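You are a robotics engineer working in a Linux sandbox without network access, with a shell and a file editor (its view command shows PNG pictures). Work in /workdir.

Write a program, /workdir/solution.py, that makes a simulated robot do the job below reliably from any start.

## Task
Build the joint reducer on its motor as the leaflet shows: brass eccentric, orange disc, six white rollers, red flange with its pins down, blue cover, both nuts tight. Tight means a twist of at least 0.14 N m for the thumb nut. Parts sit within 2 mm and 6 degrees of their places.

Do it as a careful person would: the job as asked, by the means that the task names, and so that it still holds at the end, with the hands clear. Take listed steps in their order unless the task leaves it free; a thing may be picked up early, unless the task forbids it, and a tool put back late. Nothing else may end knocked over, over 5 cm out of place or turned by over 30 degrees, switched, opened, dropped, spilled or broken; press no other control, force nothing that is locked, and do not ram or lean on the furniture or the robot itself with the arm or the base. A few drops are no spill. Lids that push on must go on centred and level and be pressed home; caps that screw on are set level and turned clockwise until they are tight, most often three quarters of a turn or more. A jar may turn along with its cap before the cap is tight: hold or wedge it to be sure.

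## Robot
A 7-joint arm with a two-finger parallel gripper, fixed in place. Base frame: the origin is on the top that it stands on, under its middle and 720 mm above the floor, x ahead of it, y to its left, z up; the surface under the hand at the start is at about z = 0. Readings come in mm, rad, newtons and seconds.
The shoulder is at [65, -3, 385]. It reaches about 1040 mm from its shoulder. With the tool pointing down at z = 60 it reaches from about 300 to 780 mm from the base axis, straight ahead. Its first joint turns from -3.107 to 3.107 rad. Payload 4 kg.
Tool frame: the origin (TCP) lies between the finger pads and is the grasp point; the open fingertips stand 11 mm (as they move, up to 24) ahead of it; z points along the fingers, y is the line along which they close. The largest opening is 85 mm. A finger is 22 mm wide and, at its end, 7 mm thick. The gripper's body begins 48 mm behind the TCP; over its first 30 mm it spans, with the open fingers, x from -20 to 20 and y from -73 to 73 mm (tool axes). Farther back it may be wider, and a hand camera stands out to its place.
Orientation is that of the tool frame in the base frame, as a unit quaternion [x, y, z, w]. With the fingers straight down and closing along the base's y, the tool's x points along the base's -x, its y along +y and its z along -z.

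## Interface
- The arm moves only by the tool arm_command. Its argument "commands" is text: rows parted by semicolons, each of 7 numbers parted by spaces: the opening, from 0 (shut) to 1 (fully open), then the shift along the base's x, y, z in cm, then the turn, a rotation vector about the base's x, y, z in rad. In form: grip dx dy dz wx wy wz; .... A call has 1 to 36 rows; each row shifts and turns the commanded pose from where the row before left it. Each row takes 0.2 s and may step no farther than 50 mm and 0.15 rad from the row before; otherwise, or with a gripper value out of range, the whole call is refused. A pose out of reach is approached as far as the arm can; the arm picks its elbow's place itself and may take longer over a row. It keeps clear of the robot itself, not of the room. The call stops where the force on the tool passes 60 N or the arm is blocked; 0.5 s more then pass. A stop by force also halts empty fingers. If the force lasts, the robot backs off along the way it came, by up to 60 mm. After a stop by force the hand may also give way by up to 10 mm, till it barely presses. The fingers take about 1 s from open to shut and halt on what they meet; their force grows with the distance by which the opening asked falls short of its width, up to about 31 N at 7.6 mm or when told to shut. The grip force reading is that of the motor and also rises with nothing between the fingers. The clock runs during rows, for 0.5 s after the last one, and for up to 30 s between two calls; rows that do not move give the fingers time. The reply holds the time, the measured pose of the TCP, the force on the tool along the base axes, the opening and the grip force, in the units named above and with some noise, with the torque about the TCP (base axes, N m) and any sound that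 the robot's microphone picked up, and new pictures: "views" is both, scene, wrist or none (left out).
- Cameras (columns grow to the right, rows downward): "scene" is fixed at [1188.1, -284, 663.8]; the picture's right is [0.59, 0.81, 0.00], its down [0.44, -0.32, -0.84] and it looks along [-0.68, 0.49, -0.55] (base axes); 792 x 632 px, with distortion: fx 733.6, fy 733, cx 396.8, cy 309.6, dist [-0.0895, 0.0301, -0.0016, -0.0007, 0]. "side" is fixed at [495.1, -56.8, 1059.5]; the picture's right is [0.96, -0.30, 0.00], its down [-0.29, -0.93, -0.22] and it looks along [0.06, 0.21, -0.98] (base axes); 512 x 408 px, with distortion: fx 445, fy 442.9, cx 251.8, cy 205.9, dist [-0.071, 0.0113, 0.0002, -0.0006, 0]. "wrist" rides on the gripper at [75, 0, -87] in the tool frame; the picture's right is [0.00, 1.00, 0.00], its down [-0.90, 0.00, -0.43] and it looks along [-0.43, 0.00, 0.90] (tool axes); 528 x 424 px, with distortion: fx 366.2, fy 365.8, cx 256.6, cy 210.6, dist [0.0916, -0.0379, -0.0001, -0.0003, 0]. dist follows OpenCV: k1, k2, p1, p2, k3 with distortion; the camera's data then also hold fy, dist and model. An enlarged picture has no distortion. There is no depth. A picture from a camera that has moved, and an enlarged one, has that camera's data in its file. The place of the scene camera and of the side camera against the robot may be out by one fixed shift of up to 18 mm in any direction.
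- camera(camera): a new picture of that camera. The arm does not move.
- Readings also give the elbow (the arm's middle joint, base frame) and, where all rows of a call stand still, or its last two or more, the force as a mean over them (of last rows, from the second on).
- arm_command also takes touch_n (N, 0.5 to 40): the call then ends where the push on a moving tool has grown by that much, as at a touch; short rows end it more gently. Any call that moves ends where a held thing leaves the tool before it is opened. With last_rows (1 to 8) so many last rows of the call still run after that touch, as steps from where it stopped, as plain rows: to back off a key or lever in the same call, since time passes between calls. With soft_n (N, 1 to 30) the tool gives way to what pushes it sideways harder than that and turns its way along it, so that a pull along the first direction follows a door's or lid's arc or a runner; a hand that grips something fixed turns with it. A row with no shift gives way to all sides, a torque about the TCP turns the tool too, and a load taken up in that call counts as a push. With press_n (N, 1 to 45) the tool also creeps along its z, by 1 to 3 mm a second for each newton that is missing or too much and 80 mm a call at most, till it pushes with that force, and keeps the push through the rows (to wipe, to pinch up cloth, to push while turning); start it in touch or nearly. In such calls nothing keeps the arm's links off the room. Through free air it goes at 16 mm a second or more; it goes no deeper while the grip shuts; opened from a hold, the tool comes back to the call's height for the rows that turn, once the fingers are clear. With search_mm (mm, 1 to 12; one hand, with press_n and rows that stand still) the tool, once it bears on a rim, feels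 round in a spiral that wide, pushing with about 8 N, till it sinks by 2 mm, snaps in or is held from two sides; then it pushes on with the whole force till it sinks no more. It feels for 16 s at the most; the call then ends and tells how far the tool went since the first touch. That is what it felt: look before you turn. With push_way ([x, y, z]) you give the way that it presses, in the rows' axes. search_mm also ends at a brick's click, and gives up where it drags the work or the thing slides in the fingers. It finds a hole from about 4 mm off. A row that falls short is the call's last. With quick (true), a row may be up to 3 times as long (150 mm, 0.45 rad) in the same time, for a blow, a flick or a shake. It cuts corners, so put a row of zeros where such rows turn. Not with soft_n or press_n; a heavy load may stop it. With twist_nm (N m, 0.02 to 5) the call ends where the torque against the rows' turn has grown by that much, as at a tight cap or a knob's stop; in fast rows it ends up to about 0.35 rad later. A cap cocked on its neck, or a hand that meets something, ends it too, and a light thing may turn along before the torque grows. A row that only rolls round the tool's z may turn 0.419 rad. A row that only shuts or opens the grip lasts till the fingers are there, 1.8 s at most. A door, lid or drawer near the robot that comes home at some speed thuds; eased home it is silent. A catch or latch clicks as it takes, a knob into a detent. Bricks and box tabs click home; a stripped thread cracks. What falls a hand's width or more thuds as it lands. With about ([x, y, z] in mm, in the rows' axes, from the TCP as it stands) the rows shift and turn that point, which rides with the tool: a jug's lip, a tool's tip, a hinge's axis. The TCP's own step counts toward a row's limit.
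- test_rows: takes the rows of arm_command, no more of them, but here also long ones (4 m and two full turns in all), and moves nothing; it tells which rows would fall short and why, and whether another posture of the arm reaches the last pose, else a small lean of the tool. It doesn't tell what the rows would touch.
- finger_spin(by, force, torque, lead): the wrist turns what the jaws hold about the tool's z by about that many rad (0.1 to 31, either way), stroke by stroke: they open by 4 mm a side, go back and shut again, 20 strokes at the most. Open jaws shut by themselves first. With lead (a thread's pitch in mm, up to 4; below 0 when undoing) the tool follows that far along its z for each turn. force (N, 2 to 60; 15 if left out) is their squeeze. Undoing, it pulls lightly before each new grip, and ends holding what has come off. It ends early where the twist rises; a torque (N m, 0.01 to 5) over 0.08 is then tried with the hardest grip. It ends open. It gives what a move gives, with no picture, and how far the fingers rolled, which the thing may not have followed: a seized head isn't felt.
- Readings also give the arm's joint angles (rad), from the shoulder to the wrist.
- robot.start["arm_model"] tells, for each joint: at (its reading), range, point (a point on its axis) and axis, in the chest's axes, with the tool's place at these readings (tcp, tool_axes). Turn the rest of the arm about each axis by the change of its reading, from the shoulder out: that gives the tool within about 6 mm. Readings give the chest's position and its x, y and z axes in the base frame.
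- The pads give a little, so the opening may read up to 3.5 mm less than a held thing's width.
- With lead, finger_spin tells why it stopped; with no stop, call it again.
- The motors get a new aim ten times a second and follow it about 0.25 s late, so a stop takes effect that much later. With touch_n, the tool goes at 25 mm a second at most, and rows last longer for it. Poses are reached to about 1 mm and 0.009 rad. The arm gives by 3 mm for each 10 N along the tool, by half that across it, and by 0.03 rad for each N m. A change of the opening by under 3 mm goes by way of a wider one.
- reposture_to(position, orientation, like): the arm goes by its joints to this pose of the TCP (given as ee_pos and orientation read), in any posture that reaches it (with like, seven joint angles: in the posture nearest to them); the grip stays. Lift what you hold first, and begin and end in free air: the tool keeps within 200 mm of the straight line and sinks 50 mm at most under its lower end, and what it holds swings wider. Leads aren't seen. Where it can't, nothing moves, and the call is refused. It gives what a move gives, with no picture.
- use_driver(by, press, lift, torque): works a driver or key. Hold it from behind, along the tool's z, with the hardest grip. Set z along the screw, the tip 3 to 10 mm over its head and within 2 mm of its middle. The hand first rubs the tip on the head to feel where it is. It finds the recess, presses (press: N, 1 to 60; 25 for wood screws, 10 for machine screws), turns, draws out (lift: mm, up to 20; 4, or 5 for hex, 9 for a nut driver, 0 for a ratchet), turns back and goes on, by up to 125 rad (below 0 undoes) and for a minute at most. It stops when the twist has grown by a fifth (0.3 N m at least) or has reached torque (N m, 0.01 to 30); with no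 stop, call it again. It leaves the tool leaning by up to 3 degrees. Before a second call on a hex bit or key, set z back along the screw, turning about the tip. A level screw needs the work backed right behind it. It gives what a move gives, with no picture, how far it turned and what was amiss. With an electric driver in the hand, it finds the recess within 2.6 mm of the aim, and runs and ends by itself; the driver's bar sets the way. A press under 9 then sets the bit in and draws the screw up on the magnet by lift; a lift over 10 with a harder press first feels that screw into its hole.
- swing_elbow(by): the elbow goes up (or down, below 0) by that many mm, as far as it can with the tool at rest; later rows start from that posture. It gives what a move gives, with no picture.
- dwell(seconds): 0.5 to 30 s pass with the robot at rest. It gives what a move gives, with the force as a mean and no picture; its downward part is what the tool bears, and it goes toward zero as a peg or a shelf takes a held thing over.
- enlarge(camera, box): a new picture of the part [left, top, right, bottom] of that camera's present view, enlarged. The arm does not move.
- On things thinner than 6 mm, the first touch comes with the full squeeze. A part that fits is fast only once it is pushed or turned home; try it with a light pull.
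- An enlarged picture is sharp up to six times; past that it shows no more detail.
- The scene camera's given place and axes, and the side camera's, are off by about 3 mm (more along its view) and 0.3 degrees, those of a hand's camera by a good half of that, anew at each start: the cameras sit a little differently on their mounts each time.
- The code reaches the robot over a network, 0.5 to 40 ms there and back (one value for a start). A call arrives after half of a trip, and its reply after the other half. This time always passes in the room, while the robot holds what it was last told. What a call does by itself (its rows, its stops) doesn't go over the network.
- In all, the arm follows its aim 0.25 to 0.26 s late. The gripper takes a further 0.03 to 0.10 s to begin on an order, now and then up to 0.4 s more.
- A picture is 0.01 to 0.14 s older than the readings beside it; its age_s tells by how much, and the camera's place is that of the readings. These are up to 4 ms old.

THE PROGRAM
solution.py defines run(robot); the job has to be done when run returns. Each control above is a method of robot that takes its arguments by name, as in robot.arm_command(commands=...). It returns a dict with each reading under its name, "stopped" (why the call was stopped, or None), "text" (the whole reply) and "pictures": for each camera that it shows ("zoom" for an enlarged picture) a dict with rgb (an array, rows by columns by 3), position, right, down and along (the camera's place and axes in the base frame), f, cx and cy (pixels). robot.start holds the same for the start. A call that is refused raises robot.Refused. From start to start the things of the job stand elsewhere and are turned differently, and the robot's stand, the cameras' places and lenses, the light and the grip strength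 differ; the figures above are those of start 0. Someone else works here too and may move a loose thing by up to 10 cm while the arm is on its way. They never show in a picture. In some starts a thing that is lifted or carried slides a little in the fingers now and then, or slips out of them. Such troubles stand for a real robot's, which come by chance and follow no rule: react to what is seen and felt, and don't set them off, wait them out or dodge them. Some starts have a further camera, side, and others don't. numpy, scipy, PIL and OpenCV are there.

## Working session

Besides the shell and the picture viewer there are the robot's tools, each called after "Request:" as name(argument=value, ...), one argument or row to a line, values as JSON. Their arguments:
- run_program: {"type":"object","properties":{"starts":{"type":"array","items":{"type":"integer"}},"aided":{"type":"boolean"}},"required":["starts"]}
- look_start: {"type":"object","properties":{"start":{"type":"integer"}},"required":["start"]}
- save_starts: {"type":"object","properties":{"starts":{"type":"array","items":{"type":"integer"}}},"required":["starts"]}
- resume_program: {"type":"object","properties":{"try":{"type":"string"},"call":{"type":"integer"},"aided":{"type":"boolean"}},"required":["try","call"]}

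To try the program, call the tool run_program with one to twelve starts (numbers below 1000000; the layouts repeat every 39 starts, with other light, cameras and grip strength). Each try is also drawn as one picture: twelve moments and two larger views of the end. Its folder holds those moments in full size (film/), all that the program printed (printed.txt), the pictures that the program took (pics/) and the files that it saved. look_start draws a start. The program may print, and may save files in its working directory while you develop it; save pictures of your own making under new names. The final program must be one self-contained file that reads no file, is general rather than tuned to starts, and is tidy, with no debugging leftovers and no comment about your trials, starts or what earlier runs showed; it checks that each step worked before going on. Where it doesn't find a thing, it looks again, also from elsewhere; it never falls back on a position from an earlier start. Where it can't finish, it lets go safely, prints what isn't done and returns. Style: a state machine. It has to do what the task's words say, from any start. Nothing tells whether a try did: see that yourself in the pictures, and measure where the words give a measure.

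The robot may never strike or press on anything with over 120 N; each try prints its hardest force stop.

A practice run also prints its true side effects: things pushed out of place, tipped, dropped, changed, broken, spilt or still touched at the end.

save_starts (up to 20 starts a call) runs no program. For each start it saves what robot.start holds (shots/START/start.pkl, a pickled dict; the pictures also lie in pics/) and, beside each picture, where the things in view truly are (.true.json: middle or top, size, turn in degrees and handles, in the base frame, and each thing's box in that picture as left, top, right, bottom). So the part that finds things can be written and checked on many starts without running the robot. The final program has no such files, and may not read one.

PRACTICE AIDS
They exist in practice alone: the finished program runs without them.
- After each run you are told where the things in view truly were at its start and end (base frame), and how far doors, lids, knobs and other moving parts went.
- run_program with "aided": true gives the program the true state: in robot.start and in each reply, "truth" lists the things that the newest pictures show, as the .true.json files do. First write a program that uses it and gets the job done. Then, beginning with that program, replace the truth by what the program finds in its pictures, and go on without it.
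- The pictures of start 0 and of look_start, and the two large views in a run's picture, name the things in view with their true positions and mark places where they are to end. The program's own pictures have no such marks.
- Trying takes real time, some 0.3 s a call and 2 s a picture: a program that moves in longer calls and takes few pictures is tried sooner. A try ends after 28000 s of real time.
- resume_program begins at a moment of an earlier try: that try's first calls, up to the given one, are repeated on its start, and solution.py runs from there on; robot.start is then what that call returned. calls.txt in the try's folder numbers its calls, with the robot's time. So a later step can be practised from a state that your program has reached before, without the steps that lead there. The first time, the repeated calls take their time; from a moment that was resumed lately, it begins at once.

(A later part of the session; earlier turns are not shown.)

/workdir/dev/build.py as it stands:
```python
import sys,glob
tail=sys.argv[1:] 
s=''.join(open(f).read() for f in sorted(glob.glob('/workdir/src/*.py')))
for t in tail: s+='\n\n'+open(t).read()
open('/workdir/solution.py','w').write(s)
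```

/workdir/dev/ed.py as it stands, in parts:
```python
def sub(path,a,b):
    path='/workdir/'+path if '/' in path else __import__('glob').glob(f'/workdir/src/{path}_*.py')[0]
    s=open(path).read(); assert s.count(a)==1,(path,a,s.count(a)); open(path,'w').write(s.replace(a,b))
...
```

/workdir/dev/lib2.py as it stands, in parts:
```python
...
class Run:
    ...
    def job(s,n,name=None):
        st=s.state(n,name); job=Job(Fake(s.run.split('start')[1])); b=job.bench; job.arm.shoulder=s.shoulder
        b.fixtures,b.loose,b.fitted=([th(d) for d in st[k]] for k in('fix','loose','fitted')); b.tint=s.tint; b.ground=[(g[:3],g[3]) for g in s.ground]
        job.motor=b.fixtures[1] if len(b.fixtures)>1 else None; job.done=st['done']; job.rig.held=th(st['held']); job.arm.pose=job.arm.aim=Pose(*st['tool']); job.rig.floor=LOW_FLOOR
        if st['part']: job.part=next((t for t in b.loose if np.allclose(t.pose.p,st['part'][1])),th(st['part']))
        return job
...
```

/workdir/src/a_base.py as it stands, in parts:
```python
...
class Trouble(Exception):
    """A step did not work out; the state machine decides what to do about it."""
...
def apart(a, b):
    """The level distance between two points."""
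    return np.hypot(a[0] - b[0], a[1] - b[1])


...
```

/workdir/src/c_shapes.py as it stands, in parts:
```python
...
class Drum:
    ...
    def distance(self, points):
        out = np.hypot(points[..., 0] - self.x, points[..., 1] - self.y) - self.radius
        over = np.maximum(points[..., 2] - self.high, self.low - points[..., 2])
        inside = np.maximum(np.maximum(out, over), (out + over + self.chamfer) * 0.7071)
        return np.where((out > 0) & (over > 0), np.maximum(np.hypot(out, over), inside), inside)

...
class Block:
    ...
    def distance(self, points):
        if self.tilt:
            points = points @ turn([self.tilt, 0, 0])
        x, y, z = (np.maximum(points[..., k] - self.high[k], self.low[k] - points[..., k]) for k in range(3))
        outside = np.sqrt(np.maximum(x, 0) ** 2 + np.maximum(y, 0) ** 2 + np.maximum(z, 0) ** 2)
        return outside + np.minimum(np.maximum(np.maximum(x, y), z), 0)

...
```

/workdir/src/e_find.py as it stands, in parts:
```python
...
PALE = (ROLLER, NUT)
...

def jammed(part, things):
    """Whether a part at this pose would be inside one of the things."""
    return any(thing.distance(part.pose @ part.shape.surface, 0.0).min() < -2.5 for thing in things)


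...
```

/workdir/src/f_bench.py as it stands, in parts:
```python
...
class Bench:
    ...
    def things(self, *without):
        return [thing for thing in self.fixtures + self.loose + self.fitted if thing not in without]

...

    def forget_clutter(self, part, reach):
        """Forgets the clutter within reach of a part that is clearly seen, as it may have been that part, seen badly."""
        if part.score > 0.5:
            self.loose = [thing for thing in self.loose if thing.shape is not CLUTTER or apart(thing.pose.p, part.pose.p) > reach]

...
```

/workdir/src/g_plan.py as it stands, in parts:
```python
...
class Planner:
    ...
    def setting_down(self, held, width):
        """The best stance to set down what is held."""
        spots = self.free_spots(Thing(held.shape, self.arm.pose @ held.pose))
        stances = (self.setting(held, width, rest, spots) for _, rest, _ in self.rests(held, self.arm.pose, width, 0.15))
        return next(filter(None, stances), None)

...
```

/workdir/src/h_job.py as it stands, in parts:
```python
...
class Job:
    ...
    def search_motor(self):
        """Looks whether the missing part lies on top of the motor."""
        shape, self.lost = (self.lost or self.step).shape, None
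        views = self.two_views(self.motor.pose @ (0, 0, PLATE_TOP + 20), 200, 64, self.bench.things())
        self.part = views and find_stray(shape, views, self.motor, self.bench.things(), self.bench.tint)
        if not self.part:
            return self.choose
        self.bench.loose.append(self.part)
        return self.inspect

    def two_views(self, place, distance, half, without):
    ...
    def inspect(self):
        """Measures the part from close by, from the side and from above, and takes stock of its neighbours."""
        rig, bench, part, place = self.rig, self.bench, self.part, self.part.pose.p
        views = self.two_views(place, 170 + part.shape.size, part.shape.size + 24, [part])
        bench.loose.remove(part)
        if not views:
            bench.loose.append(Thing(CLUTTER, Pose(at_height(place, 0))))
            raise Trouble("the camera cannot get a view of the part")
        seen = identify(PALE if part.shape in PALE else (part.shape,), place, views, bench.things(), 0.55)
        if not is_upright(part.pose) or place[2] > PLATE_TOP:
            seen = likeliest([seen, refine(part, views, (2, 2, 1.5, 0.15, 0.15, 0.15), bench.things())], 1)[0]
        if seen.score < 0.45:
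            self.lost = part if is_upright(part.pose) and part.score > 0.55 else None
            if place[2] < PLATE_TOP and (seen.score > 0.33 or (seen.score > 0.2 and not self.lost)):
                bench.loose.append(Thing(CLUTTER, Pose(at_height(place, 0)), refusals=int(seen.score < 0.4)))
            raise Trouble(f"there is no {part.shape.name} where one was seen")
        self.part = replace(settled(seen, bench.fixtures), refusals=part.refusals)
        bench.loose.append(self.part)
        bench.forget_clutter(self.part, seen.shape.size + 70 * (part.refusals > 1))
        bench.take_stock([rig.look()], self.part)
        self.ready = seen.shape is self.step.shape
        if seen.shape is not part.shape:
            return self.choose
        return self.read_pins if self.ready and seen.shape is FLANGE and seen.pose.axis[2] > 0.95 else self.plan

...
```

```bash
cd /workdir; cat dev/ed.py; cat dev/hooks.py; ls runs | tail -12
```

```text
def sub(path,a,b):
    path='/workdir/'+path if '/' in path else __import__('glob').glob(f'/workdir/src/{path}_*.py')[0]
    s=open(path).read(); assert s.count(a)==1,(path,a,s.count(a)); open(path,'w').write(s.replace(a,b))
def between(path,a,b,new):
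    path='/workdir/'+path if '/' in path else __import__('glob').glob(f'/workdir/src/{path}_*.py')[0]
    s=open(path).read(); i=s.index(a); j=s.index(b,i) if b else len(s); open(path,'w').write(s[:i]+new+s[j:])
import json,functools,pickle,time,traceback
LOG=open('log.txt','w')
def log(*a): print(*a,file=LOG,flush=True)
np.set_printoptions(precision=1,suppress=True,linewidth=220)
VIEWS=[]; TRACE=[]; STATES=[]; G={}
NAMES={'brass eccentric':ECCENTRIC,'lobed disc':DISC,'ring roller':ROLLER,'output flange':FLANGE,'reducer cover':COVER,'thumb nut':NUT}
class Spy:
    def __init__(s,r): s.r=r; s.start=r.start; s.Refused=r.Refused; s.n=0; s.last=r.start; s.truth=r.start.get('truth') or []; s.clock=0
    def __getattr__(s,k):
        f=getattr(s.r,k)
        def g(**kw):
            rep=f(**kw); s.n+=1; s.last=rep; s.clock=rep.get('clock',s.clock)
            if k in('camera','enlarge'): s.truth=rep.get('truth') or []
            t=rep['text']
            if 'joint angles' in rep and k not in('camera','enlarge'): TRACE.append((s.n,rep['ee_pos'],rep['orientation'],rep['joint angles'],rep['gripper_width'],kw.get('commands'),time.time()))
            if k=='finger_spin' or 'press_n' in kw or rep.get('stopped') or 'sound' in t or 'heard' in t:
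                log('     ',s.n,k,{a:b for a,b in kw.items() if a not in('commands','position','orientation','like')},'p',np.array(rep.get('ee_pos',0)),'w',rep.get('gripper_width'),'|',t[t.rfind(']]')+2:].replace('\n',' ')[:170])
            return rep
        return g
def near_truth(thing):
    T=[t for t in G['robot'].truth if NAMES.get(t['name']) is thing.shape]
    if not T: return ''
    t=min(T,key=lambda t:np.linalg.norm(thing.pose.p-t['centre']))
    return f"err{thing.pose.p-t['centre']} truetilt {t['tilt']}"
def show(t): return f"{t.shape.name[:4]}{t.pose.p.round().astype(int)}"+('' if t.shape is CLUTTER else f"t{np.degrees(angle_between(t.pose.axis,UP)):.0f}s{t.score*100:.0f}")
def dump(t): return t and (t.shape.name,t.pose.p,t.pose.R,t.score)
_view=Rig.view
def view(self,picture):
    v=_view(self,picture); v.n=self.robot.n
    VIEWS.append(dict(n=v.n,pic={k:x for k,x in picture.items() if k!='rgb'},tool=(v.blinds[0].pose.p,v.blinds[0].pose.R),width=self.arm.width,mount=(self.mount_error.p,self.mount_error.R),truth=self.robot.truth))
    return v
Rig.view=view
_untwist=Rig.untwist
def untwist(self):
    log('   UNTWIST',self.arm.pose.p,self.arm.joints); _untwist(self)
Rig.untwist=untwist
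_feel=Rig.feel_held
def feel(self,**kw):
    b=self.held.pose; v=_feel(self,**kw); h=self.held
    log('   held',self.robot.n,h.pose.p,'d',h.pose.p-b.p,np.degrees(turn_of(h.pose.R@b.R.T)),f's{h.score:.2f} w{self.arm.width}',near_truth(Thing(h.shape,v.blinds[0].pose@h.pose))); return v
Rig.feel_held=feel
_stock=Bench.take_stock
def stock(self,views,*a,**k):
    b=list(self.loose); _stock(self,views,*a,**k)
    new=[show(t) for t in self.loose if t not in b]; gone=[show(t) for t in b if t not in self.loose]
    if new or gone: log('   stock +',' '.join(new),' -',' '.join(gone))
Bench.take_stock=stock
_identify=identify
def identify(shapes,place,views,things,sure=None):
    t=_identify(shapes,place,views,things,*([sure] if sure else []))
    if sure: log('   ident',[v.n for v in views],show(t),'d',t.pose.p-place,near_truth(t))
    return t
_pins=pins_turn
def pins_turn(f,v,o):
    y=_pins(f,v,o); T=[t for t in G['robot'].truth if t['name']=='output flange']
    log('   pins',v.n,y and round(np.degrees(y)),'err',y and T and round(np.degrees(wrap(y-np.radians(T[0]['yaw']+36),TAU/5)),1)); return y
_shaft=eccentric_turn
def eccentric_turn(e,v,o):
    y=_shaft(e,v,o); T=[t for t in G['robot'].truth if t['name']=='brass eccentric']
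    log('   shaft',v.n,y and round(np.degrees(y),1),'true',T and round(np.degrees(wrap(np.radians(T[0]['yaw']+180)-e.pose.yaw)),1)); return y
_disc=disc_turn
def disc_turn(d,v,o):
    y=_disc(d,v,o); T={t['name']:t['yaw'] for t in G['robot'].truth}
    log('   shaft',v.n,'D%.1f'%np.degrees(y),'true',','.join('%.0f'%wrap(T[k]+180-np.degrees(d.pose.yaw),72) for k in('lobed disc','output flange') if k in T)); return y
_best=best
def best(things):
    things=list(things); t=_best(things)
    if G.get('state')=='verify': log('   verify',(G['job'].seat.inverse()@t.pose).p,f'yaw{np.degrees((G["job"].seat.inverse()@t.pose).yaw):.1f} s{t.score:.2f}',[round(x.score*100) for x in things],near_truth(t))
    return t
def wrap_state(name):
    f=getattr(Job,name)
    def g(self):
        G['job']=self; G['state']=name; r=G['robot']; t0=time.process_time(); n0=r.n
        STATES.append(dict(n=r.n,state=name,done=self.done,fix=[dump(t) for t in self.bench.fixtures],loose=[dump(t) for t in self.bench.loose],fitted=[dump(t) for t in self.bench.fitted],part=dump(self.part),held=dump(self.rig.held),tool=(self.arm.pose.p,self.arm.pose.R)))
        note=''
        try:
            nxt=f(self)
            if name=='plan' and self.stance:
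                l=np.degrees(np.linalg.norm(lean_and_heading(self.stance.pose)[0])); note=f'seat={self.for_seat} lean{l:.0f} m{self.stance.merit:.2f} w{self.stance.width:.0f} o{self.stance.opening:.0f} h{(self.stance.pose.inverse()@self.part.pose).p}'
            if name=='survey': note=' '.join(show(t) for t in self.bench.fixtures[1:])+f' ground{len(self.bench.ground)}'
            if name=='choose' and nxt.__name__=='inspect': note=show(self.part)
            if name=='search_motor' and self.part: note=show(self.part)+near_truth(self.part)
            if name=='make_room': note=f'{nxt.__name__} {show(self.part)} {self.shift}'+(f' lean{np.degrees(np.linalg.norm(lean_and_heading(self.stance.pose)[0])):.0f}' if self.stance else '')
            if name=='insert': note=f'{self.arm.pose.p-self.stance.pose.p}'
            return nxt
        except Exception as e:
            note=f'!!! {type(e).__name__}: {e}'
            if isinstance(e,(Trouble,r.Refused)): G.setdefault('troubles',[]).append(f'{self.done}:{name}:{str(e)[-22:]}')
            raise
        finally:
            log(f'{n0}-{r.n} [{self.done}] {name} {time.process_time()-t0:.0f}s',note)
            if name in('survey','verify','park','recover'): pickle.dump((VIEWS,STATES,np.array([[*p,d] for p,d in self.bench.ground]),self.bench.tint,self.arm.shoulder),open('views.pkl','wb'))
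    g.__name__=name; setattr(Job,name,g)
for _n in 'start find_motor measure_motor survey search search_motor choose inspect read_pins check_eccentric check_flange plan make_room drag pick set_down carry insert screw verify recover give_up park'.split(): wrap_state(_n)
_run=run
def run(robot):
    G['robot']=robot=Spy(robot)
    try: _run(robot)
    except Exception: log(traceback.format_exc()); print('CRASH',traceback.format_exc()[-300:])
    j=G['job']; pickle.dump((VIEWS,STATES,np.array([[*p,d] for p,d in j.bench.ground]),j.bench.tint,j.arm.shoulder),open('views.pkl','wb'))
    pickle.dump(TRACE,open('trace.pkl','wb'))
    print(f'calls {robot.n} cpu {time.process_time():.0f}',' '.join(G.get('troubles',[]))[:400])
038_start413
038_start414
038_start415
038_start416
039_start417
039_start418
039_start419
039_start420
039_start421
039_start422
039_start423
039_start424
```

```bash
cd /workdir/dev && cp -r ../src ../my/src_bak_039 && python3 - <<'E'
from ed import *
sub('e','''def jammed(part, things):
    """Whether a part at this pose would be inside one of the things."""
    return any(thing.distance(part.pose @ part.shape.surface, 0.0).min() < -2.5 for thing in things)
''','''def coincide(part, thing):
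    """Whether the two look alike and are so close that they must be one and the same."""
    alike = part.shape is thing.shape or (part.shape in PALE and thing.shape in PALE)
    return alike and np.linalg.norm(part.pose.p - thing.pose.p) < 8


def jammed(part, things):
    """Whether a part at this pose would be inside one of the things."""
    return any(coincide(part, thing) or thing.distance(part.pose @ part.shape.surface, 0.0).min() < -2.5 for thing in things)
''')
sub('f','''    def forget_clutter(self, part, reach):
        """Forgets the clutter within reach of a part that is clearly seen, as it may have been that part, seen badly."""
        if part.score > 0.5:
''','''    def enter(self, part, reach):
        """Lists a part just measured in place of its doubles; if it is clearly seen, clutter within reach counts as one."""
        self.loose = [thing for thing in self.loose if not coincide(part, thing)] + [part]
        if part.score > 0.5:
''')
sub('h','''        bench.loose.append(self.part)
        bench.forget_clutter(self.part, seen.shape.size + 70 * (part.refusals > 1))
''','''        bench.enter(self.part, seen.shape.size + 70 * (part.refusals > 1))
''')
sub('h','''        if seen.score < 0.45:
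            self.lost = part if''','''        if any(coincide(seen, thing) for thing in bench.fitted):
            raise Trouble(f"that {seen.shape.name} is fitted already")
        if seen.score < 0.45:
            self.lost = part if''')
E
grep -n "forget_clutter" *.py ../src/*.py; cat lib2.py | head -60; grep -n "" ../runs/039_start422/log.txt | sed -n '1,400p' | grep -v "verify \[" | cut -c1-200 | sed -n '60,130p'
```

```text
from lib import *
SH={s.name:s for s in (MOTOR,PEDESTAL,LEAFLET,PEG_BOARD,DISC_HOLDER,CLUTTER,ECCENTRIC,DISC,ROLLER,FLANGE,COVER,NUT)}
NAMES={'brass eccentric':ECCENTRIC,'lobed disc':DISC,'ring roller':ROLLER,'output flange':FLANGE,'reducer cover':COVER,'thumb nut':NUT}
def th(d): return d and Thing(SH[d[0]],Pose(d[1],d[2]),d[3])
def show(t): return f"{t.shape.name[:4]}{t.pose.p.round().astype(int)}"+('' if t.shape is CLUTTER else f"t{np.degrees(angle_between(t.pose.axis,UP)):.0f}s{t.score*100:.0f}")
class Fake:
    Refused=KeyError
    def __init__(s,n): s.start=pickle.load(open(f'/workdir/shots/{int(n)%39}/start.pkl','rb'))
class Run:
    def __init__(s,run):
        s.run=run; s.recs,s.states,s.ground,s.tint,s.shoulder=pickle.load(open(f'/workdir/runs/{run}/views.pkl','rb'))
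        fs=[f for f in glob.glob(f'/workdir/runs/{run}/pics/*.png') if not os.path.basename(f).startswith('000') and 'scene' not in f and 'side' not in f]
        s.fs=sorted(fs,key=lambda f:int(os.path.basename(f).split('_')[0])); s.ns=[r['n'] for r in s.recs]
    def rec(s,n): return s.recs[s.ns.index(n)]
    def img(s,n): return cv2.imread(s.fs[s.ns.index(n)])
    def __getitem__(s,n):
        r=s.rec(n); v=View({**r['pic'],'rgb':s.img(n)[:,:,::-1]},Pose(*r['mount']),[Thing(hand_shape(round(r['width'])),Pose(*r['tool']))]); v.n=n; v.truth=r['truth']; return v
    def between(s,a,b): return [n for n in s.ns if a<n<=b]
    def state(s,n,name=None): return [x for x in s.states if x['n']<=n and name in(None,x['state'])][-1]
    def job(s,n,name=None):
        st=s.state(n,name); job=Job(Fake(s.run.split('start')[1])); b=job.bench; job.arm.shoulder=s.shoulder
        b.fixtures,b.loose,b.fitted=([th(d) for d in st[k]] for k in('fix','loose','fitted')); b.tint=s.tint; b.ground=[(g[:3],g[3]) for g in s.ground]
        job.motor=b.fixtures[1] if len(b.fixtures)>1 else None; job.done=st['done']; job.rig.held=th(st['held']); job.arm.pose=job.arm.aim=Pose(*st['tool']); job.rig.floor=LOW_FLOOR
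        if st['part']: job.part=next((t for t in b.loose if np.allclose(t.pose.p,st['part'][1])),th(st['part']))
        return job
def pics(run,ns,cols=4,w=380):
    R=run if isinstance(run,Run) else Run(run); sheet([R.img(n) for n in ns],cols,w,[str(n) for n in ns])
63:   held 213 [-0.3  0.  27. ] d [-0.4  0.  -0. ] [-0.1  0.1  0. ] s0.53 w13.5 err[-1.9  0.2 -0. ] truetilt 0
64:195-215 [3] pick 0s 
65:   held 218 [-0.4  0.1 27. ] d [-0.   0.1  0. ] [0.2 0.7 0. ] s0.59 w13.5 err[-1.7  1.   0.1] truetilt 1
66:215-218 [3] carry 1s 
67:218-232 [3] insert 0s [-0.4 -0.  -0. ]
69:232-235 [4] verify 0s 
70:235-235 [4] choose 0s roll[560 392  10]t0s73
71:   ident [243, 240] roll[560 393  11]t0s73 d [-0.5  0.8  0.6] err[-2.   1.   0.5] truetilt 0
72:235-244 [4] inspect 1s 
73:244-244 [4] plan 1s seat=True lean0 m1.75 w14 o23 h[ 0.  0. 27.]
74:   held 260 [-0.4  0.1 26.6] d [-0.6  0.1  0. ] [ 0.   0.3 -0. ] s0.56 w14.1 err[-2.4  0.4 -0.1] truetilt 0
75:244-262 [4] pick 0s 
76:   held 265 [-0.4  0.1 26.8] d [-0.1  0.   0.2] [ 0.1  0.1 -0. ] s0.55 w14.1 err[-0.9 -0.2  0.3] truetilt 1
77:262-265 [4] carry 1s 
78:265-275 [4] insert 0s [ 0.7 -0.1 -0.1]
80:275-278 [5] verify 0s 
81:278-278 [5] choose 0s roll[502 164  12]t0s59
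82:   ident [286, 283] roll[502 165  11]t0s76 d [-0.   0.6 -1.1] err[-0.8  0.7  0.5] truetilt 0
83:278-287 [5] inspect 1s 
84:287-287 [5] plan 1s seat=True lean0 m1.75 w14 o23 h[ 0.  0. 27.]
85:   held 301 [-1.4 -0.  27.1] d [-1.2 -0.   0. ] [-0.1 -0.1  0. ] s0.51 w13.6 err[-1.7  0.1 -0. ] truetilt 0
86:287-303 [5] pick 0s 
87:   held 306 [-1.4  0.  27.1] d [-0.   0.1  0. ] [ 0.1  0.4 -0. ] s0.50 w13.6 err[-1.8  0.4  0.2] truetilt 1
88:303-306 [5] carry 1s 
89:306-320 [5] insert 0s [-0.6  0.3 -0.2]
91:320-323 [6] verify 0s 
92:323-323 [6] choose 0s roll[608 281  10]t85s72
93:   ident [331, 328] roll[607 283   7]t93s69 d [-0.7  1.4 -3.3] err[-1.6  0.7 -0.1] truetilt 90
94:323-332 [6] inspect 2s 
95:332-332 [6] plan 2s seat=False lean0 m1.14 w14 o23 h[ 9.   0.  19.5]
96:   held 350 [ 7.8  0.  19.5] d [-0.7  0.   0. ] [-0.  -0.3  0. ] s0.54 w14.0 err[-2.3 -0.4 -0. ] truetilt 89
97:332-352 [6] pick 0s 
98:   held 355 [ 7.8  0.2 22.8] d [-0.   0.2  3.3] [ 0.   3.5 -0. ] s0.57 w13.2 err[-3.1  1.4 -1.5] truetilt 87
99:      366 arm_command {'touch_n': 3} p [473.3 380.1  28. ] w 13.2 |  stopped in row 4: the force on the tool changed by as much as was asked; the commanded pose now lies on the row's line, as far a
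100:352-368 [6] set_down 0s 
101:   ident [373, 371] roll[482 377   7]t91s77 d [1.9 1.  1. ] err[-1.9  0.3  0. ] truetilt 90
102:368-374 [6] inspect 2s 
103:374-374 [6] plan 2s seat=False lean28 m0.99 w14 o23 h[-0.  0. 23.]
104:   held 382 [-0.8  0.1 22.8] d [-0.9  0.1  0. ] [-0.   0.4 -0. ] s0.59 w14.0 err[-1.1  0.4  0.2] truetilt 90
105:374-383 [6] pick 0s 
106:   held 386 [-0.7  0.3 22.8] d [ 0.1  0.2 -0. ] [ 0.  -0.2  0. ] s0.60 w14.0 err[-1.1 -0.2  0.1] truetilt 180
107:      392 arm_command {'touch_n': 3} p [634.7  59.7  21.2] w 14.0 |  stopped in row 4: the force on the tool changed by as much as was asked; the commanded pose now lies on the row's line, as far 
108:383-394 [6] set_down 1s 
109:   ident [399, 397] roll[632  80  11]t0s73 d [ 0.1 -0.2  0.5] err[-0.7 -0.2  0.6] truetilt 180
110:394-400 [6] inspect 1s 
111:400-400 [6] plan 1s seat=True lean0 m1.75 w14 o23 h[ 0.  0. 27.]
112:   held 407 [-0.6  0.1 26.7] d [-1.2  0.1  0. ] [-0.1 -0.  -0. ] s0.52 w13.7 err[-1.5  0.3 -0. ] truetilt 180
113:400-408 [6] pick 0s 
114:   held 410 [-0.6  0.1 26.6] d [-0.   0.  -0.1] [-0.   0.7  0. ] s0.55 w13.7 err[-1.3 -0.6  0.2] truetilt 180
115:408-410 [6] carry 1s 
116:      415 arm_command {'touch_n': 8} p [541.5 284.9 133.9] w 13.7 |  stopped in row 3: the force on the tool changed by as much as was asked; the commanded pose now lies on the row's line, as far 
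117:      416 arm_command {'push_way': [0, 0, -1], 'press_n': 12, 'search_mm': 3} p [541.3 284.1 108.5] w 13.7 |  stopped in row 3: it sank and bears again, or is held from two sides; the commanded po
118:410-417 [6] insert 0s [ 0.1 -0.7 -0.1]
120:417-419 [7] verify 0s 
121:419-419 [7] choose 0s roll[449 292   6]t83s66
122:   ident [424, 422] roll[451 291   6]t92s62 d [ 2.  -1.3  0.3] 
123:419-425 [7] inspect 2s 
124:425-425 [7] plan 3s seat=False lean0 m1.18 w14 o23 h[ 0.   0.  19.5]
125:   held 435 [-0.5  0.1 19.7] d [-0.5  0.1  0. ] [ 0.   0.6 -0. ] s0.51 w14.1 
126:425-436 [7] pick 0s 
127:   held 438 [-0.5  0.3 18.5] d [-0.   0.2 -1.3] [-0.   1.3  0. ] s0.52 w13.5 
128:      442 arm_command {'touch_n': 3} p [480.2 374.7  24.7] w 13.5 |  stopped in row 3: the force on the tool changed by as much as was asked; the commanded pose now lies on the row's line, as far 
129:436-444 [7] set_down 0s 
130:   ident [449, 447] roll[479 374   7]t90s69 d [-0.9 -1.1  0.6] 
131:444-450 [7] inspect 1s 
132:450-450 [7] plan 2s seat=False lean28 m0.80 w14 o23 h[ 0.  0. 23.]
133:   held 460 [ 0. -0. 22.] d [-0.5 -0.  -0. ] [ 0.  -0.1 -0. ] s0.55 w14.0 
134:450-461 [7] pick 0s 
135:      462 arm_command {} p [635.   61.8 168. ] w 0.1 |  heard: thud, thud stopped in row 36: the held thing left the tool; the commanded pose is now the measured one
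136:461-462 [7] set_down 0s !!! Dropped: the part slipped out of the fingers
137:462-462 [7] recover 0s 
```

```bash
cd /workdir/dev && export OMP_NUM_THREADS=1 OPENBLAS_NUM_THREADS=1 && python3 build.py 2>/dev/null; cd .. && python3 dev/build.py dev/hooks.py; cd dev && cat > t_spots.py <<'E'
from lib2 import *
import sys
for run in sorted(os.listdir('/workdir/runs')):
    if not run.startswith(('036','037','038','039')): continue
    try: R=Run(run)
    except Exception as e: continue
    out=[]
    for st in R.states:
        if st['state']=='set_down' and st['held']:
            j=R.job(st['n'],'set_down'); h=j.rig.held
            p=(j.arm.pose@h.pose).p
            s=j.planner.setting_down(h,2*h.shape.band.radius)
            if s:
                q=(s.pose@h.pose).p
                g=min(j.bench.ground,key=lambda g:apart(g[0],q))
                out.append(f"{h.shape.name[:3]}{apart(p,q):.0f}/{g[1]:.0f}")
    print(run,' '.join(out))
E
time python3 t_spots.py
```

```text
036_start402 ecc69/88 dis312/160 cov256/104
037_start408 dis282/112 fla324/88 cov354/96
037_start409 dis207/72 cov306/94
037_start410 cov126/100 rol215/80 rol122/82 rol263/40 rol176/89 nut261/40
037_start411 rol189/34 rol232/51 rol149/72 cov353/51
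037_start412 dis402/101 rol239/85 rol297/84 rol206/85 cov234/96
037_start413 fla127/75 ecc312/80
038_start409 dis203/80 cov308/94
038_start410 rol211/91 rol282/85 rol264/40
038_start413 dis289/96 ecc209/75 rol56/80 rol2/80 rol55/80 fla143/82 nut229/88
038_start414 rol201/94 rol180/79 fla68/79 fla47/80 cov296/97 nut344/94
038_start415 ecc179/144 dis248/101 rol283/80 cov405/101 nut147/88
038_start416 cov258/138 rol98/87 fla236/136
039_start417 dis390/102 rol201/79 rol141/79 rol125/119 fla324/62 cov319/62 nut232/85
039_start418 rol164/85 rol263/79 fla261/130 cov373/102 nut137/85 nut51/136 nut9/142 nut130/89
039_start419 rol298/79 rol115/85 rol103/79
039_start420 ecc256/68 ecc193/79 ecc7/85 rol93/85 rol56/85 rol7/79 rol47/79 rol50/85 rol9/79 rol349/64 cov452/102
039_start421 ecc257/89 dis165/93 dis165/93 dis165/93 rol264/91 rol117/86 rol2/86
039_start422 ecc151/86 rol152/72 rol331/100 rol89/72 rol332/100
039_start423 ecc104/97 rol248/109 rol161/68 rol92/74 rol167/74 fla173/111 cov210/96
039_start424 dis369/104 rol184/80 rol179/115 cov250/64
real	0m8.313s
user	0m7.576s
sys	0m0.227s
```

Request:
run_program(
  starts=[425,426,427,428,429,430,431,432],
  aided=true,
)

```text
start 425: the program ran to its end; ended at 1140 s after 582 calls; force stops 0; side effects: none; picture: runs/040_start425/film.png
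truly, at the start (base frame, mm): brass eccentric middle [525.0, -79.0, 6.0], turned -16.0 degrees; lobed disc middle [703.0, -221.0, 22.0], turned -25.0 degrees; ring roller middle [390.0, 48.0, 10.0], turned 162.0 degrees; ring roller middle [667.0, -102.0, 10.0], turned -112.0 degrees; ring roller middle [317.0, -264.0, 10.0], turned -99.0 degrees; ring roller middle [550.0, -314.0, 10.0], turned -54.0 degrees; ring roller middle [625.0, -46.0, 10.0], turned -93.0 degrees; ring roller middle [299.0, -55.0, 10.0], turned -74.0 degrees; output flange middle [514.0, -359.0, 20.0], turned 108.0 degrees; reducer cover middle [783.0, -332.0, 9.0], turned 71.0 degrees; thumb nut middle [476.0, -242.0, 13.0], turned 119.0 degrees; thumb nut middle [299.0, -219.0, 13.0], turned -125.0 degrees
truly, at the end (base frame, mm): brass eccentric middle [553.0, -193.0, 78.0], turned -45.0 degrees; lobed disc middle [552.0, -194.0, 77.0], turned 27.0 degrees; ring roller middle [583.0, -182.0, 82.0], turned -16.0 degrees; ring roller middle [520.0, -200.0, 82.0], turned 85.0 degrees; ring roller middle [575.0, -215.0, 82.0], turned -128.0 degrees; ring roller middle [528.0, -167.0, 82.0], turned 141.0 degrees; ring roller middle [543.0, -223.0, 82.0], turned 162.0 degrees; ring roller middle [560.0, -159.0, 82.0], turned -118.0 degrees; output flange middle [552.0, -191.0, 95.0], turned 27.0 degrees; reducer cover middle [552.0, -191.0, 101.0], turned -45.0 degrees; thumb nut middle [528.0, -168.0, 111.0], turned 39.0 degrees; thumb nut middle [575.0, -214.0, 111.0], turned 151.0 degrees; disc holder middle [684.0, -247.0, 11.0], turned -40.0 degrees; peg holder middle [442.0, -67.0, 8.0], turned -45.0 degrees; reducer leaflet middle [775.0, 28.0, 133.0], turned -41.0 degrees
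The reducer is built.
calls 582 cpu 73 0:carry:ped out of the fingers

start 426: the program ran to its end; ended at 1076 s after 526 calls; force stops 0; side effects: none; picture: runs/040_start426/film.png
truly, at the start (base frame, mm): brass eccentric middle [380.0, -129.0, 6.0], turned -133.0 degrees; lobed disc middle [730.0, -237.0, 22.0], turned -48.0 degrees; ring roller middle [606.0, -82.0, 10.0], turned 99.0 degrees; ring roller middle [607.0, -178.0, 18.0], turned 105.0 degrees; ring roller middle [387.0, -253.0, 10.0], turned 7.0 degrees; ring roller middle [599.0, -219.0, 18.0], turned -113.0 degrees; ring roller middle [561.0, -95.0, 10.0], turned 96.0 degrees; ring roller middle [315.0, -80.0, 10.0], turned -171.0 degrees; output flange middle [570.0, -382.0, 20.0], turned 105.0 degrees; reducer cover middle [867.0, -323.0, 9.0], turned 92.0 degrees; thumb nut middle [505.0, -294.0, 13.0], turned -50.0 degrees; thumb nut middle [546.0, 0.0, 13.0], turned 160.0 degrees; peg holder middle [442.0, -67.0, 8.0], turned -45.0 degrees; reducer leaflet middle [720.0, 26.0, 133.0], turned -42.0 degrees; disc holder middle [703.0, -252.0, 11.0], turned -63.0 degrees; power connector middle [308.0, 32.0, 11.0], turned -50.0 degrees
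truly, at the end (base frame, mm): brass eccentric middle [553.0, -193.0, 78.0], turned -45.0 degrees; lobed disc middle [552.0, -191.0, 77.0], turned -45.0 degrees; ring roller middle [575.0, -214.0, 82.0], turned 37.0 degrees; ring roller middle [528.0, -168.0, 82.0], turned -60.0 degrees; ring roller middle [583.0, -182.0, 82.0], turned 44.0 degrees; ring roller middle [519.0, -200.0, 82.0], turned 103.0 degrees; ring roller middle [543.0, -223.0, 82.0], turned -54.0 degrees; ring roller middle [560.0, -159.0, 82.0], turned 142.0 degrees; output flange middle [552.0, -191.0, 95.0], turned 27.0 degrees; reducer cover middle [551.0, -191.0, 101.0], turned -105.0 degrees; thumb nut middle [528.0, -168.0, 111.0], turned -137.0 degrees; thumb nut middle [575.0, -214.0, 111.0], turned 91.0 degrees; disc holder middle [703.0, -252.0, 11.0], turned -63.0 degrees; reducer leaflet middle [720.0, 26.0, 133.0], turned -42.0 degrees; peg holder middle [442.0, -67.0, 8.0], turned -45.0 degrees
The reducer is built.
calls 526 cpu 73 1:pick:ped out of the fingers 9:pick:ped out of the fingers

start 427: the program ran to its end; ended at 1289 s after 685 calls; force stops 0; side effects: none; picture: runs/040_start427/film.png
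truly, at the start (base frame, mm): brass eccentric middle [790.0, 388.0, 6.0], turned 66.0 degrees; lobed disc middle [690.0, 247.0, 22.0], turned 11.0 degrees; ring roller middle [314.0, 303.0, 10.0], turned 158.0 degrees; ring roller middle [495.0, 174.0, 10.0], turned 39.0 degrees; ring roller middle [399.0, 149.0, 10.0], turned -31.0 degrees; ring roller middle [359.0, 175.0, 7.0], turned -178.0 degrees; ring roller middle [364.0, 25.0, 10.0], turned 121.0 degrees; ring roller middle [520.0, 101.0, 10.0], turned 101.0 degrees; output flange middle [546.0, 353.0, 20.0], turned 33.0 degrees; reducer cover middle [745.0, 57.0, 9.0], turned 74.0 degrees; thumb nut middle [720.0, 376.0, 13.0], turned -149.0 degrees; thumb nut middle [278.0, 192.0, 13.0], turned -103.0 degrees
truly, at the end (base frame, mm): brass eccentric middle [578.0, 255.0, 78.0], turned 1.0 degrees; lobed disc middle [577.0, 253.0, 77.0], turned 72.0 degrees; ring roller middle [608.0, 255.0, 82.0], turned 159.0 degrees; ring roller middle [542.0, 255.0, 82.0], turned -75.0 degrees; ring roller middle [591.0, 226.0, 82.0], turned -79.0 degrees; ring roller middle [558.0, 283.0, 82.0], turned -144.0 degrees; ring roller middle [592.0, 284.0, 82.0], turned 15.0 degrees; ring roller middle [558.0, 226.0, 82.0], turned -1.0 degrees; output flange middle [576.0, 255.0, 95.0], turned -72.0 degrees; reducer cover middle [576.0, 255.0, 101.0], turned 60.0 degrees; thumb nut middle [542.0, 255.0, 111.0], turned 112.0 degrees; thumb nut middle [608.0, 255.0, 111.0], turned -42.0 degrees; disc holder middle [690.0, 215.0, 11.0], turned -3.0 degrees; reducer leaflet middle [560.0, 550.0, 133.0], turned 8.0 degrees; peg holder middle [410.0, 265.0, 8.0], turned 0.0 degrees
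The reducer is built.
calls 685 cpu 87 0:set_down:ped out of the fingers 11:carry:ped out of the fingers 11:set_down:ped out of the fingers

start 428: the program ran to its end; ended at 1091 s after 536 calls; force stops 0; side effects: none; picture: runs/040_start428/film.png
truly, at the start (base frame, mm): brass eccentric middle [818.0, 369.0, 6.0], turned -151.0 degrees; lobed disc middle [699.0, 236.0, 22.0], turned 4.0 degrees; ring roller middle [566.0, 49.0, 10.0], turned -63.0 degrees; ring roller middle [417.0, 264.0, 19.0], turned -157.0 degrees; ring roller middle [479.0, 255.0, 10.0], turned -17.0 degrees; ring roller middle [497.0, 63.0, 10.0], turned -79.0 degrees; ring roller middle [392.0, 226.0, 19.0], turned -120.0 degrees; ring roller middle [529.0, 274.0, 7.0], turned 180.0 degrees; output flange middle [543.0, 313.0, 20.0], turned -74.0 degrees; reducer cover middle [773.0, 15.0, 9.0], turned -3.0 degrees; thumb nut middle [790.0, 257.0, 13.0], turned 85.0 degrees; thumb nut middle [461.0, 309.0, 13.0], turned 73.0 degrees; peg holder middle [388.0, 194.0, 8.0], turned 15.0 degrees; power connector middle [245.0, 190.0, 11.0], turned -5.0 degrees
truly, at the end (base frame, mm): brass eccentric middle [578.0, 205.0, 78.0], turned -1.0 degrees; lobed disc middle [577.0, 203.0, 77.0], turned 72.0 degrees; ring roller middle [558.0, 176.0, 82.0], turned -169.0 degrees; ring roller middle [608.0, 205.0, 82.0], turned 115.0 degrees; ring roller middle [542.0, 205.0, 82.0], turned 133.0 degrees; ring roller middle [592.0, 176.0, 82.0], turned -123.0 degrees; ring roller middle [591.0, 234.0, 82.0], turned -14.0 degrees; ring roller middle [558.0, 234.0, 82.0], turned -93.0 degrees; output flange middle [575.0, 205.0, 95.0], turned -144.0 degrees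; reducer cover middle [575.0, 204.0, 101.0], turned -60.0 degrees; thumb nut middle [608.0, 205.0, 111.0], turned -54.0 degrees; thumb nut middle [542.0, 205.0, 111.0], turned 50.0 degrees; disc holder middle [695.0, 205.0, 11.0], turned -11.0 degrees; reducer leaflet middle [550.0, 482.0, 133.0], turned 1.0 degrees; peg holder middle [388.0, 194.0, 8.0], turned 15.0 degrees
The reducer is built.
calls 536 cpu 67

start 429: the program ran to its end; ended at 1152 s after 569 calls; force stops 0; side effects: none; picture: runs/040_start429/film.png
truly, at the start (base frame, mm): brass eccentric middle [751.0, 115.0, 6.0], turned -28.0 degrees; lobed disc middle [683.0, 250.0, 22.0], turned 22.0 degrees; ring roller middle [462.0, 140.0, 10.0], turned 72.0 degrees; ring roller middle [266.0, 295.0, 7.0], turned -101.0 degrees; ring roller middle [685.0, 379.0, 10.0], turned 113.0 degrees; ring roller middle [355.0, 83.0, 10.0], turned 11.0 degrees; ring roller middle [428.0, 113.0, 10.0], turned -74.0 degrees; ring roller middle [543.0, 113.0, 10.0], turned -31.0 degrees; output flange middle [555.0, 312.0, 20.0], turned 3.0 degrees; reducer cover middle [858.0, 305.0, 9.0], turned 78.0 degrees; thumb nut middle [478.0, 56.0, 13.0], turned -5.0 degrees; thumb nut middle [633.0, 360.0, 13.0], turned 2.0 degrees; peg holder middle [341.0, 255.0, 8.0], turned -14.0 degrees; power connector middle [195.0, 190.0, 11.0], turned -5.0 degrees; motor connector middle [140.0, 175.0, 11.0], turned 3.0 degrees; plug-in relay middle [145.0, 260.0, 17.0], turned 6.0 degrees
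truly, at the end (base frame, mm): brass eccentric middle [528.0, 205.0, 78.0], turned 0.0 degrees; lobed disc middle [527.0, 204.0, 77.0], turned 72.0 degrees; ring roller middle [541.0, 234.0, 82.0], turned -178.0 degrees; ring roller middle [558.0, 205.0, 82.0], turned 22.0 degrees; ring roller middle [542.0, 177.0, 82.0], turned -84.0 degrees; ring roller middle [508.0, 177.0, 82.0], turned -178.0 degrees; ring roller middle [492.0, 205.0, 82.0], turned 164.0 degrees; output flange middle [525.0, 205.0, 95.0], turned -72.0 degrees; reducer cover middle [525.0, 205.0, 101.0], turned -60.0 degrees; thumb nut middle [492.0, 205.0, 111.0], turned -39.0 degrees; thumb nut middle [558.0, 205.0, 111.0], turned -86.0 degrees; disc holder middle [689.0, 219.0, 11.0], turned 7.0 degrees; reducer leaflet middle [435.0, 493.0, 133.0], turned 0.0 degrees; peg holder middle [341.0, 255.0, 8.0], turned -14.0 degrees
The reducer is built.
calls 569 cpu 81 2:carry:ped out of the fingers

start 430: the program ran to its end; ended at 973 s after 481 calls; force stops 0; side effects: none; picture: runs/040_start430/film.png
truly, at the start (base frame, mm): brass eccentric middle [536.0, 68.0, 6.0], turned -64.0 degrees; lobed disc middle [686.0, 254.0, 22.0], turned 12.0 degrees; ring roller middle [615.0, 205.0, 10.0], turned -22.0 degrees; ring roller middle [672.0, 365.0, 10.0], turned -139.0 degrees; ring roller middle [262.0, 94.0, 10.0], turned -30.0 degrees; ring roller middle [276.0, 349.0, 10.0], turned 33.0 degrees; ring roller middle [488.0, 384.0, 10.0], turned 146.0 degrees; ring roller middle [527.0, 365.0, 10.0], turned -70.0 degrees; output flange middle [807.0, 55.0, 20.0], turned -132.0 degrees; reducer cover middle [797.0, 274.0, 9.0], turned -69.0 degrees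; thumb nut middle [592.0, 313.0, 13.0], turned -88.0 degrees; thumb nut middle [384.0, 44.0, 13.0], turned 82.0 degrees; plug-in relay middle [145.0, 260.0, 17.0], turned 6.0 degrees; mainboard leaflet middle [-5.0, 529.0, 133.0], turned 0.0 degrees; power connector middle [195.0, 190.0, 11.0], turned -5.0 degrees; peg holder middle [360.0, 215.0, 8.0], turned 0.0 degrees
truly, at the end (base frame, mm): brass eccentric middle [528.0, 205.0, 78.0], turned 2.0 degrees; lobed disc middle [527.0, 204.0, 77.0], turned 72.0 degrees; ring roller middle [492.0, 205.0, 82.0], turned -22.0 degrees; ring roller middle [558.0, 205.0, 82.0], turned -110.0 degrees; ring roller middle [508.0, 233.0, 82.0], turned 75.0 degrees; ring roller middle [541.0, 234.0, 82.0], turned 139.0 degrees; ring roller middle [541.0, 176.0, 82.0], turned 57.0 degrees; ring roller middle [508.0, 176.0, 82.0], turned 171.0 degrees; output flange middle [525.0, 206.0, 95.0], turned 72.0 degrees; reducer cover middle [525.0, 206.0, 101.0], turned 180.0 degrees; thumb nut middle [492.0, 205.0, 111.0], turned -124.0 degrees; thumb nut middle [558.0, 205.0, 111.0], turned 37.0 degrees; disc holder middle [686.0, 223.0, 11.0], turned -3.0 degrees; peg holder middle [360.0, 215.0, 8.0], turned 0.0 degrees; reducer leaflet middle [608.0, 515.0, 133.0], turned 0.0 degrees
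The reducer is built.
calls 481 cpu 69

start 431: the program ran to its end; ended at 1022 s after 514 calls; force stops 0; side effects: none; picture: runs/040_start431/film.png
truly, at the start (base frame, mm): brass eccentric middle [467.0, 408.0, 6.0], turned 113.0 degrees; lobed disc middle [695.0, 305.0, 22.0], turned 5.0 degrees; ring roller middle [651.0, 391.0, 10.0], turned 106.0 degrees; ring roller middle [485.0, 111.0, 10.0], turned 112.0 degrees; ring roller middle [578.0, 263.0, 18.0], turned -23.0 degrees; ring roller middle [423.0, 374.0, 10.0], turned -144.0 degrees; ring roller middle [286.0, 342.0, 10.0], turned -143.0 degrees; ring roller middle [320.0, 151.0, 10.0], turned -45.0 degrees; output flange middle [767.0, 146.0, 20.0], turned 120.0 degrees; reducer cover middle [818.0, 379.0, 9.0], turned -175.0 degrees; thumb nut middle [551.0, 384.0, 13.0], turned -115.0 degrees; thumb nut middle [339.0, 402.0, 13.0], turned -98.0 degrees; peg holder middle [360.0, 265.0, 8.0], turned 0.0 degrees; disc holder middle [691.0, 274.0, 11.0], turned -10.0 degrees
truly, at the end (base frame, mm): brass eccentric middle [528.0, 255.0, 78.0], turned -1.0 degrees; lobed disc middle [527.0, 254.0, 77.0], turned 72.0 degrees; ring roller middle [558.0, 255.0, 82.0], turned 17.0 degrees; ring roller middle [508.0, 226.0, 82.0], turned -148.0 degrees; ring roller middle [492.0, 255.0, 82.0], turned -142.0 degrees; ring roller middle [542.0, 227.0, 82.0], turned 156.0 degrees; ring roller middle [509.0, 284.0, 82.0], turned -156.0 degrees; ring roller middle [542.0, 284.0, 82.0], turned 33.0 degrees; output flange middle [525.0, 255.0, 95.0], turned 0.0 degrees; reducer cover middle [525.0, 255.0, 101.0], turned -120.0 degrees; thumb nut middle [492.0, 255.0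, 111.0], turned -151.0 degrees; thumb nut middle [558.0, 255.0, 111.0], turned 158.0 degrees; disc holder middle [691.0, 274.0, 11.0], turned -10.0 degrees; reducer leaflet middle [558.0, 542.0, 133.0], turned 2.0 degrees; peg holder middle [360.0, 265.0, 8.0], turned 0.0 degrees
The reducer is built.
calls 514 cpu 77 0:carry:ped out of the fingers 3:carry:ped out of the fingers 3:verify:ler is not on its seat 11:pick:rs did not get the nut 11:inspect:nut where one was seen

start 432: the program ran to its end; ended at 1230 s after 637 calls; force stops 0; side effects: none; picture: runs/040_start432/film.png
truly, at the start (base frame, mm): brass eccentric middle [816.0, 202.0, 6.0], turned 100.0 degrees; lobed disc middle [655.0, 183.0, 22.0], turned -14.0 degrees; ring roller middle [397.0, 371.0, 10.0], turned -132.0 degrees; ring roller middle [382.0, 60.0, 10.0], turned -177.0 degrees; ring roller middle [424.0, 440.0, 10.0], turned 78.0 degrees; ring roller middle [256.0, 353.0, 10.0], turned -44.0 degrees; ring roller middle [323.0, 119.0, 10.0], turned 91.0 degrees; ring roller middle [471.0, 164.0, 10.0], turned 44.0 degrees; output flange middle [545.0, 400.0, 20.0], turned 42.0 degrees; reducer cover middle [830.0, 394.0, 9.0], turned 58.0 degrees; thumb nut middle [274.0, 304.0, 11.0], turned 63.0 degrees; thumb nut middle [522.0, 90.0, 13.0], turned -71.0 degrees; peg holder middle [360.0, 265.0, 8.0], turned 0.0 degrees; disc holder middle [641.0, 154.0, 11.0], turned -29.0 degrees; power connector middle [195.0, 240.0, 11.0], turned -5.0 degrees
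truly, at the end (base frame, mm): brass eccentric middle [528.0, 255.0, 78.0], turned 1.0 degrees; lobed disc middle [527.0, 253.0, 77.0], turned 72.0 degrees; ring roller middle [509.0, 226.0, 82.0], turned 123.0 degrees; ring roller middle [542.0, 226.0, 82.0], turned 93.0 degrees; ring roller middle [558.0, 255.0, 82.0], turned 63.0 degrees; ring roller middle [508.0, 283.0, 82.0], turned -59.0 degrees; ring roller middle [541.0, 283.0, 82.0], turned 123.0 degrees; ring roller middle [492.0, 255.0, 82.0], turned -62.0 degrees; output flange middle [526.0, 255.0, 95.0], turned 72.0 degrees; reducer cover middle [525.0, 256.0, 101.0], turned 0.0 degrees; thumb nut middle [558.0, 255.0, 111.0], turned 76.0 degrees; thumb nut middle [492.0, 255.0, 111.0], turned -98.0 degrees; disc holder middle [641.0, 154.0, 11.0], turned -29.0 degrees; peg holder middle [360.0, 265.0, 8.0], turned 0.0 degrees; reducer leaflet middle [446.0, 573.0, 133.0], turned -1.0 degrees
The reducer is built.
calls 637 cpu 104 8:pick:ped out of the fingers 8:pick:the hand met something 11:set_down:ped out of the fingers
```

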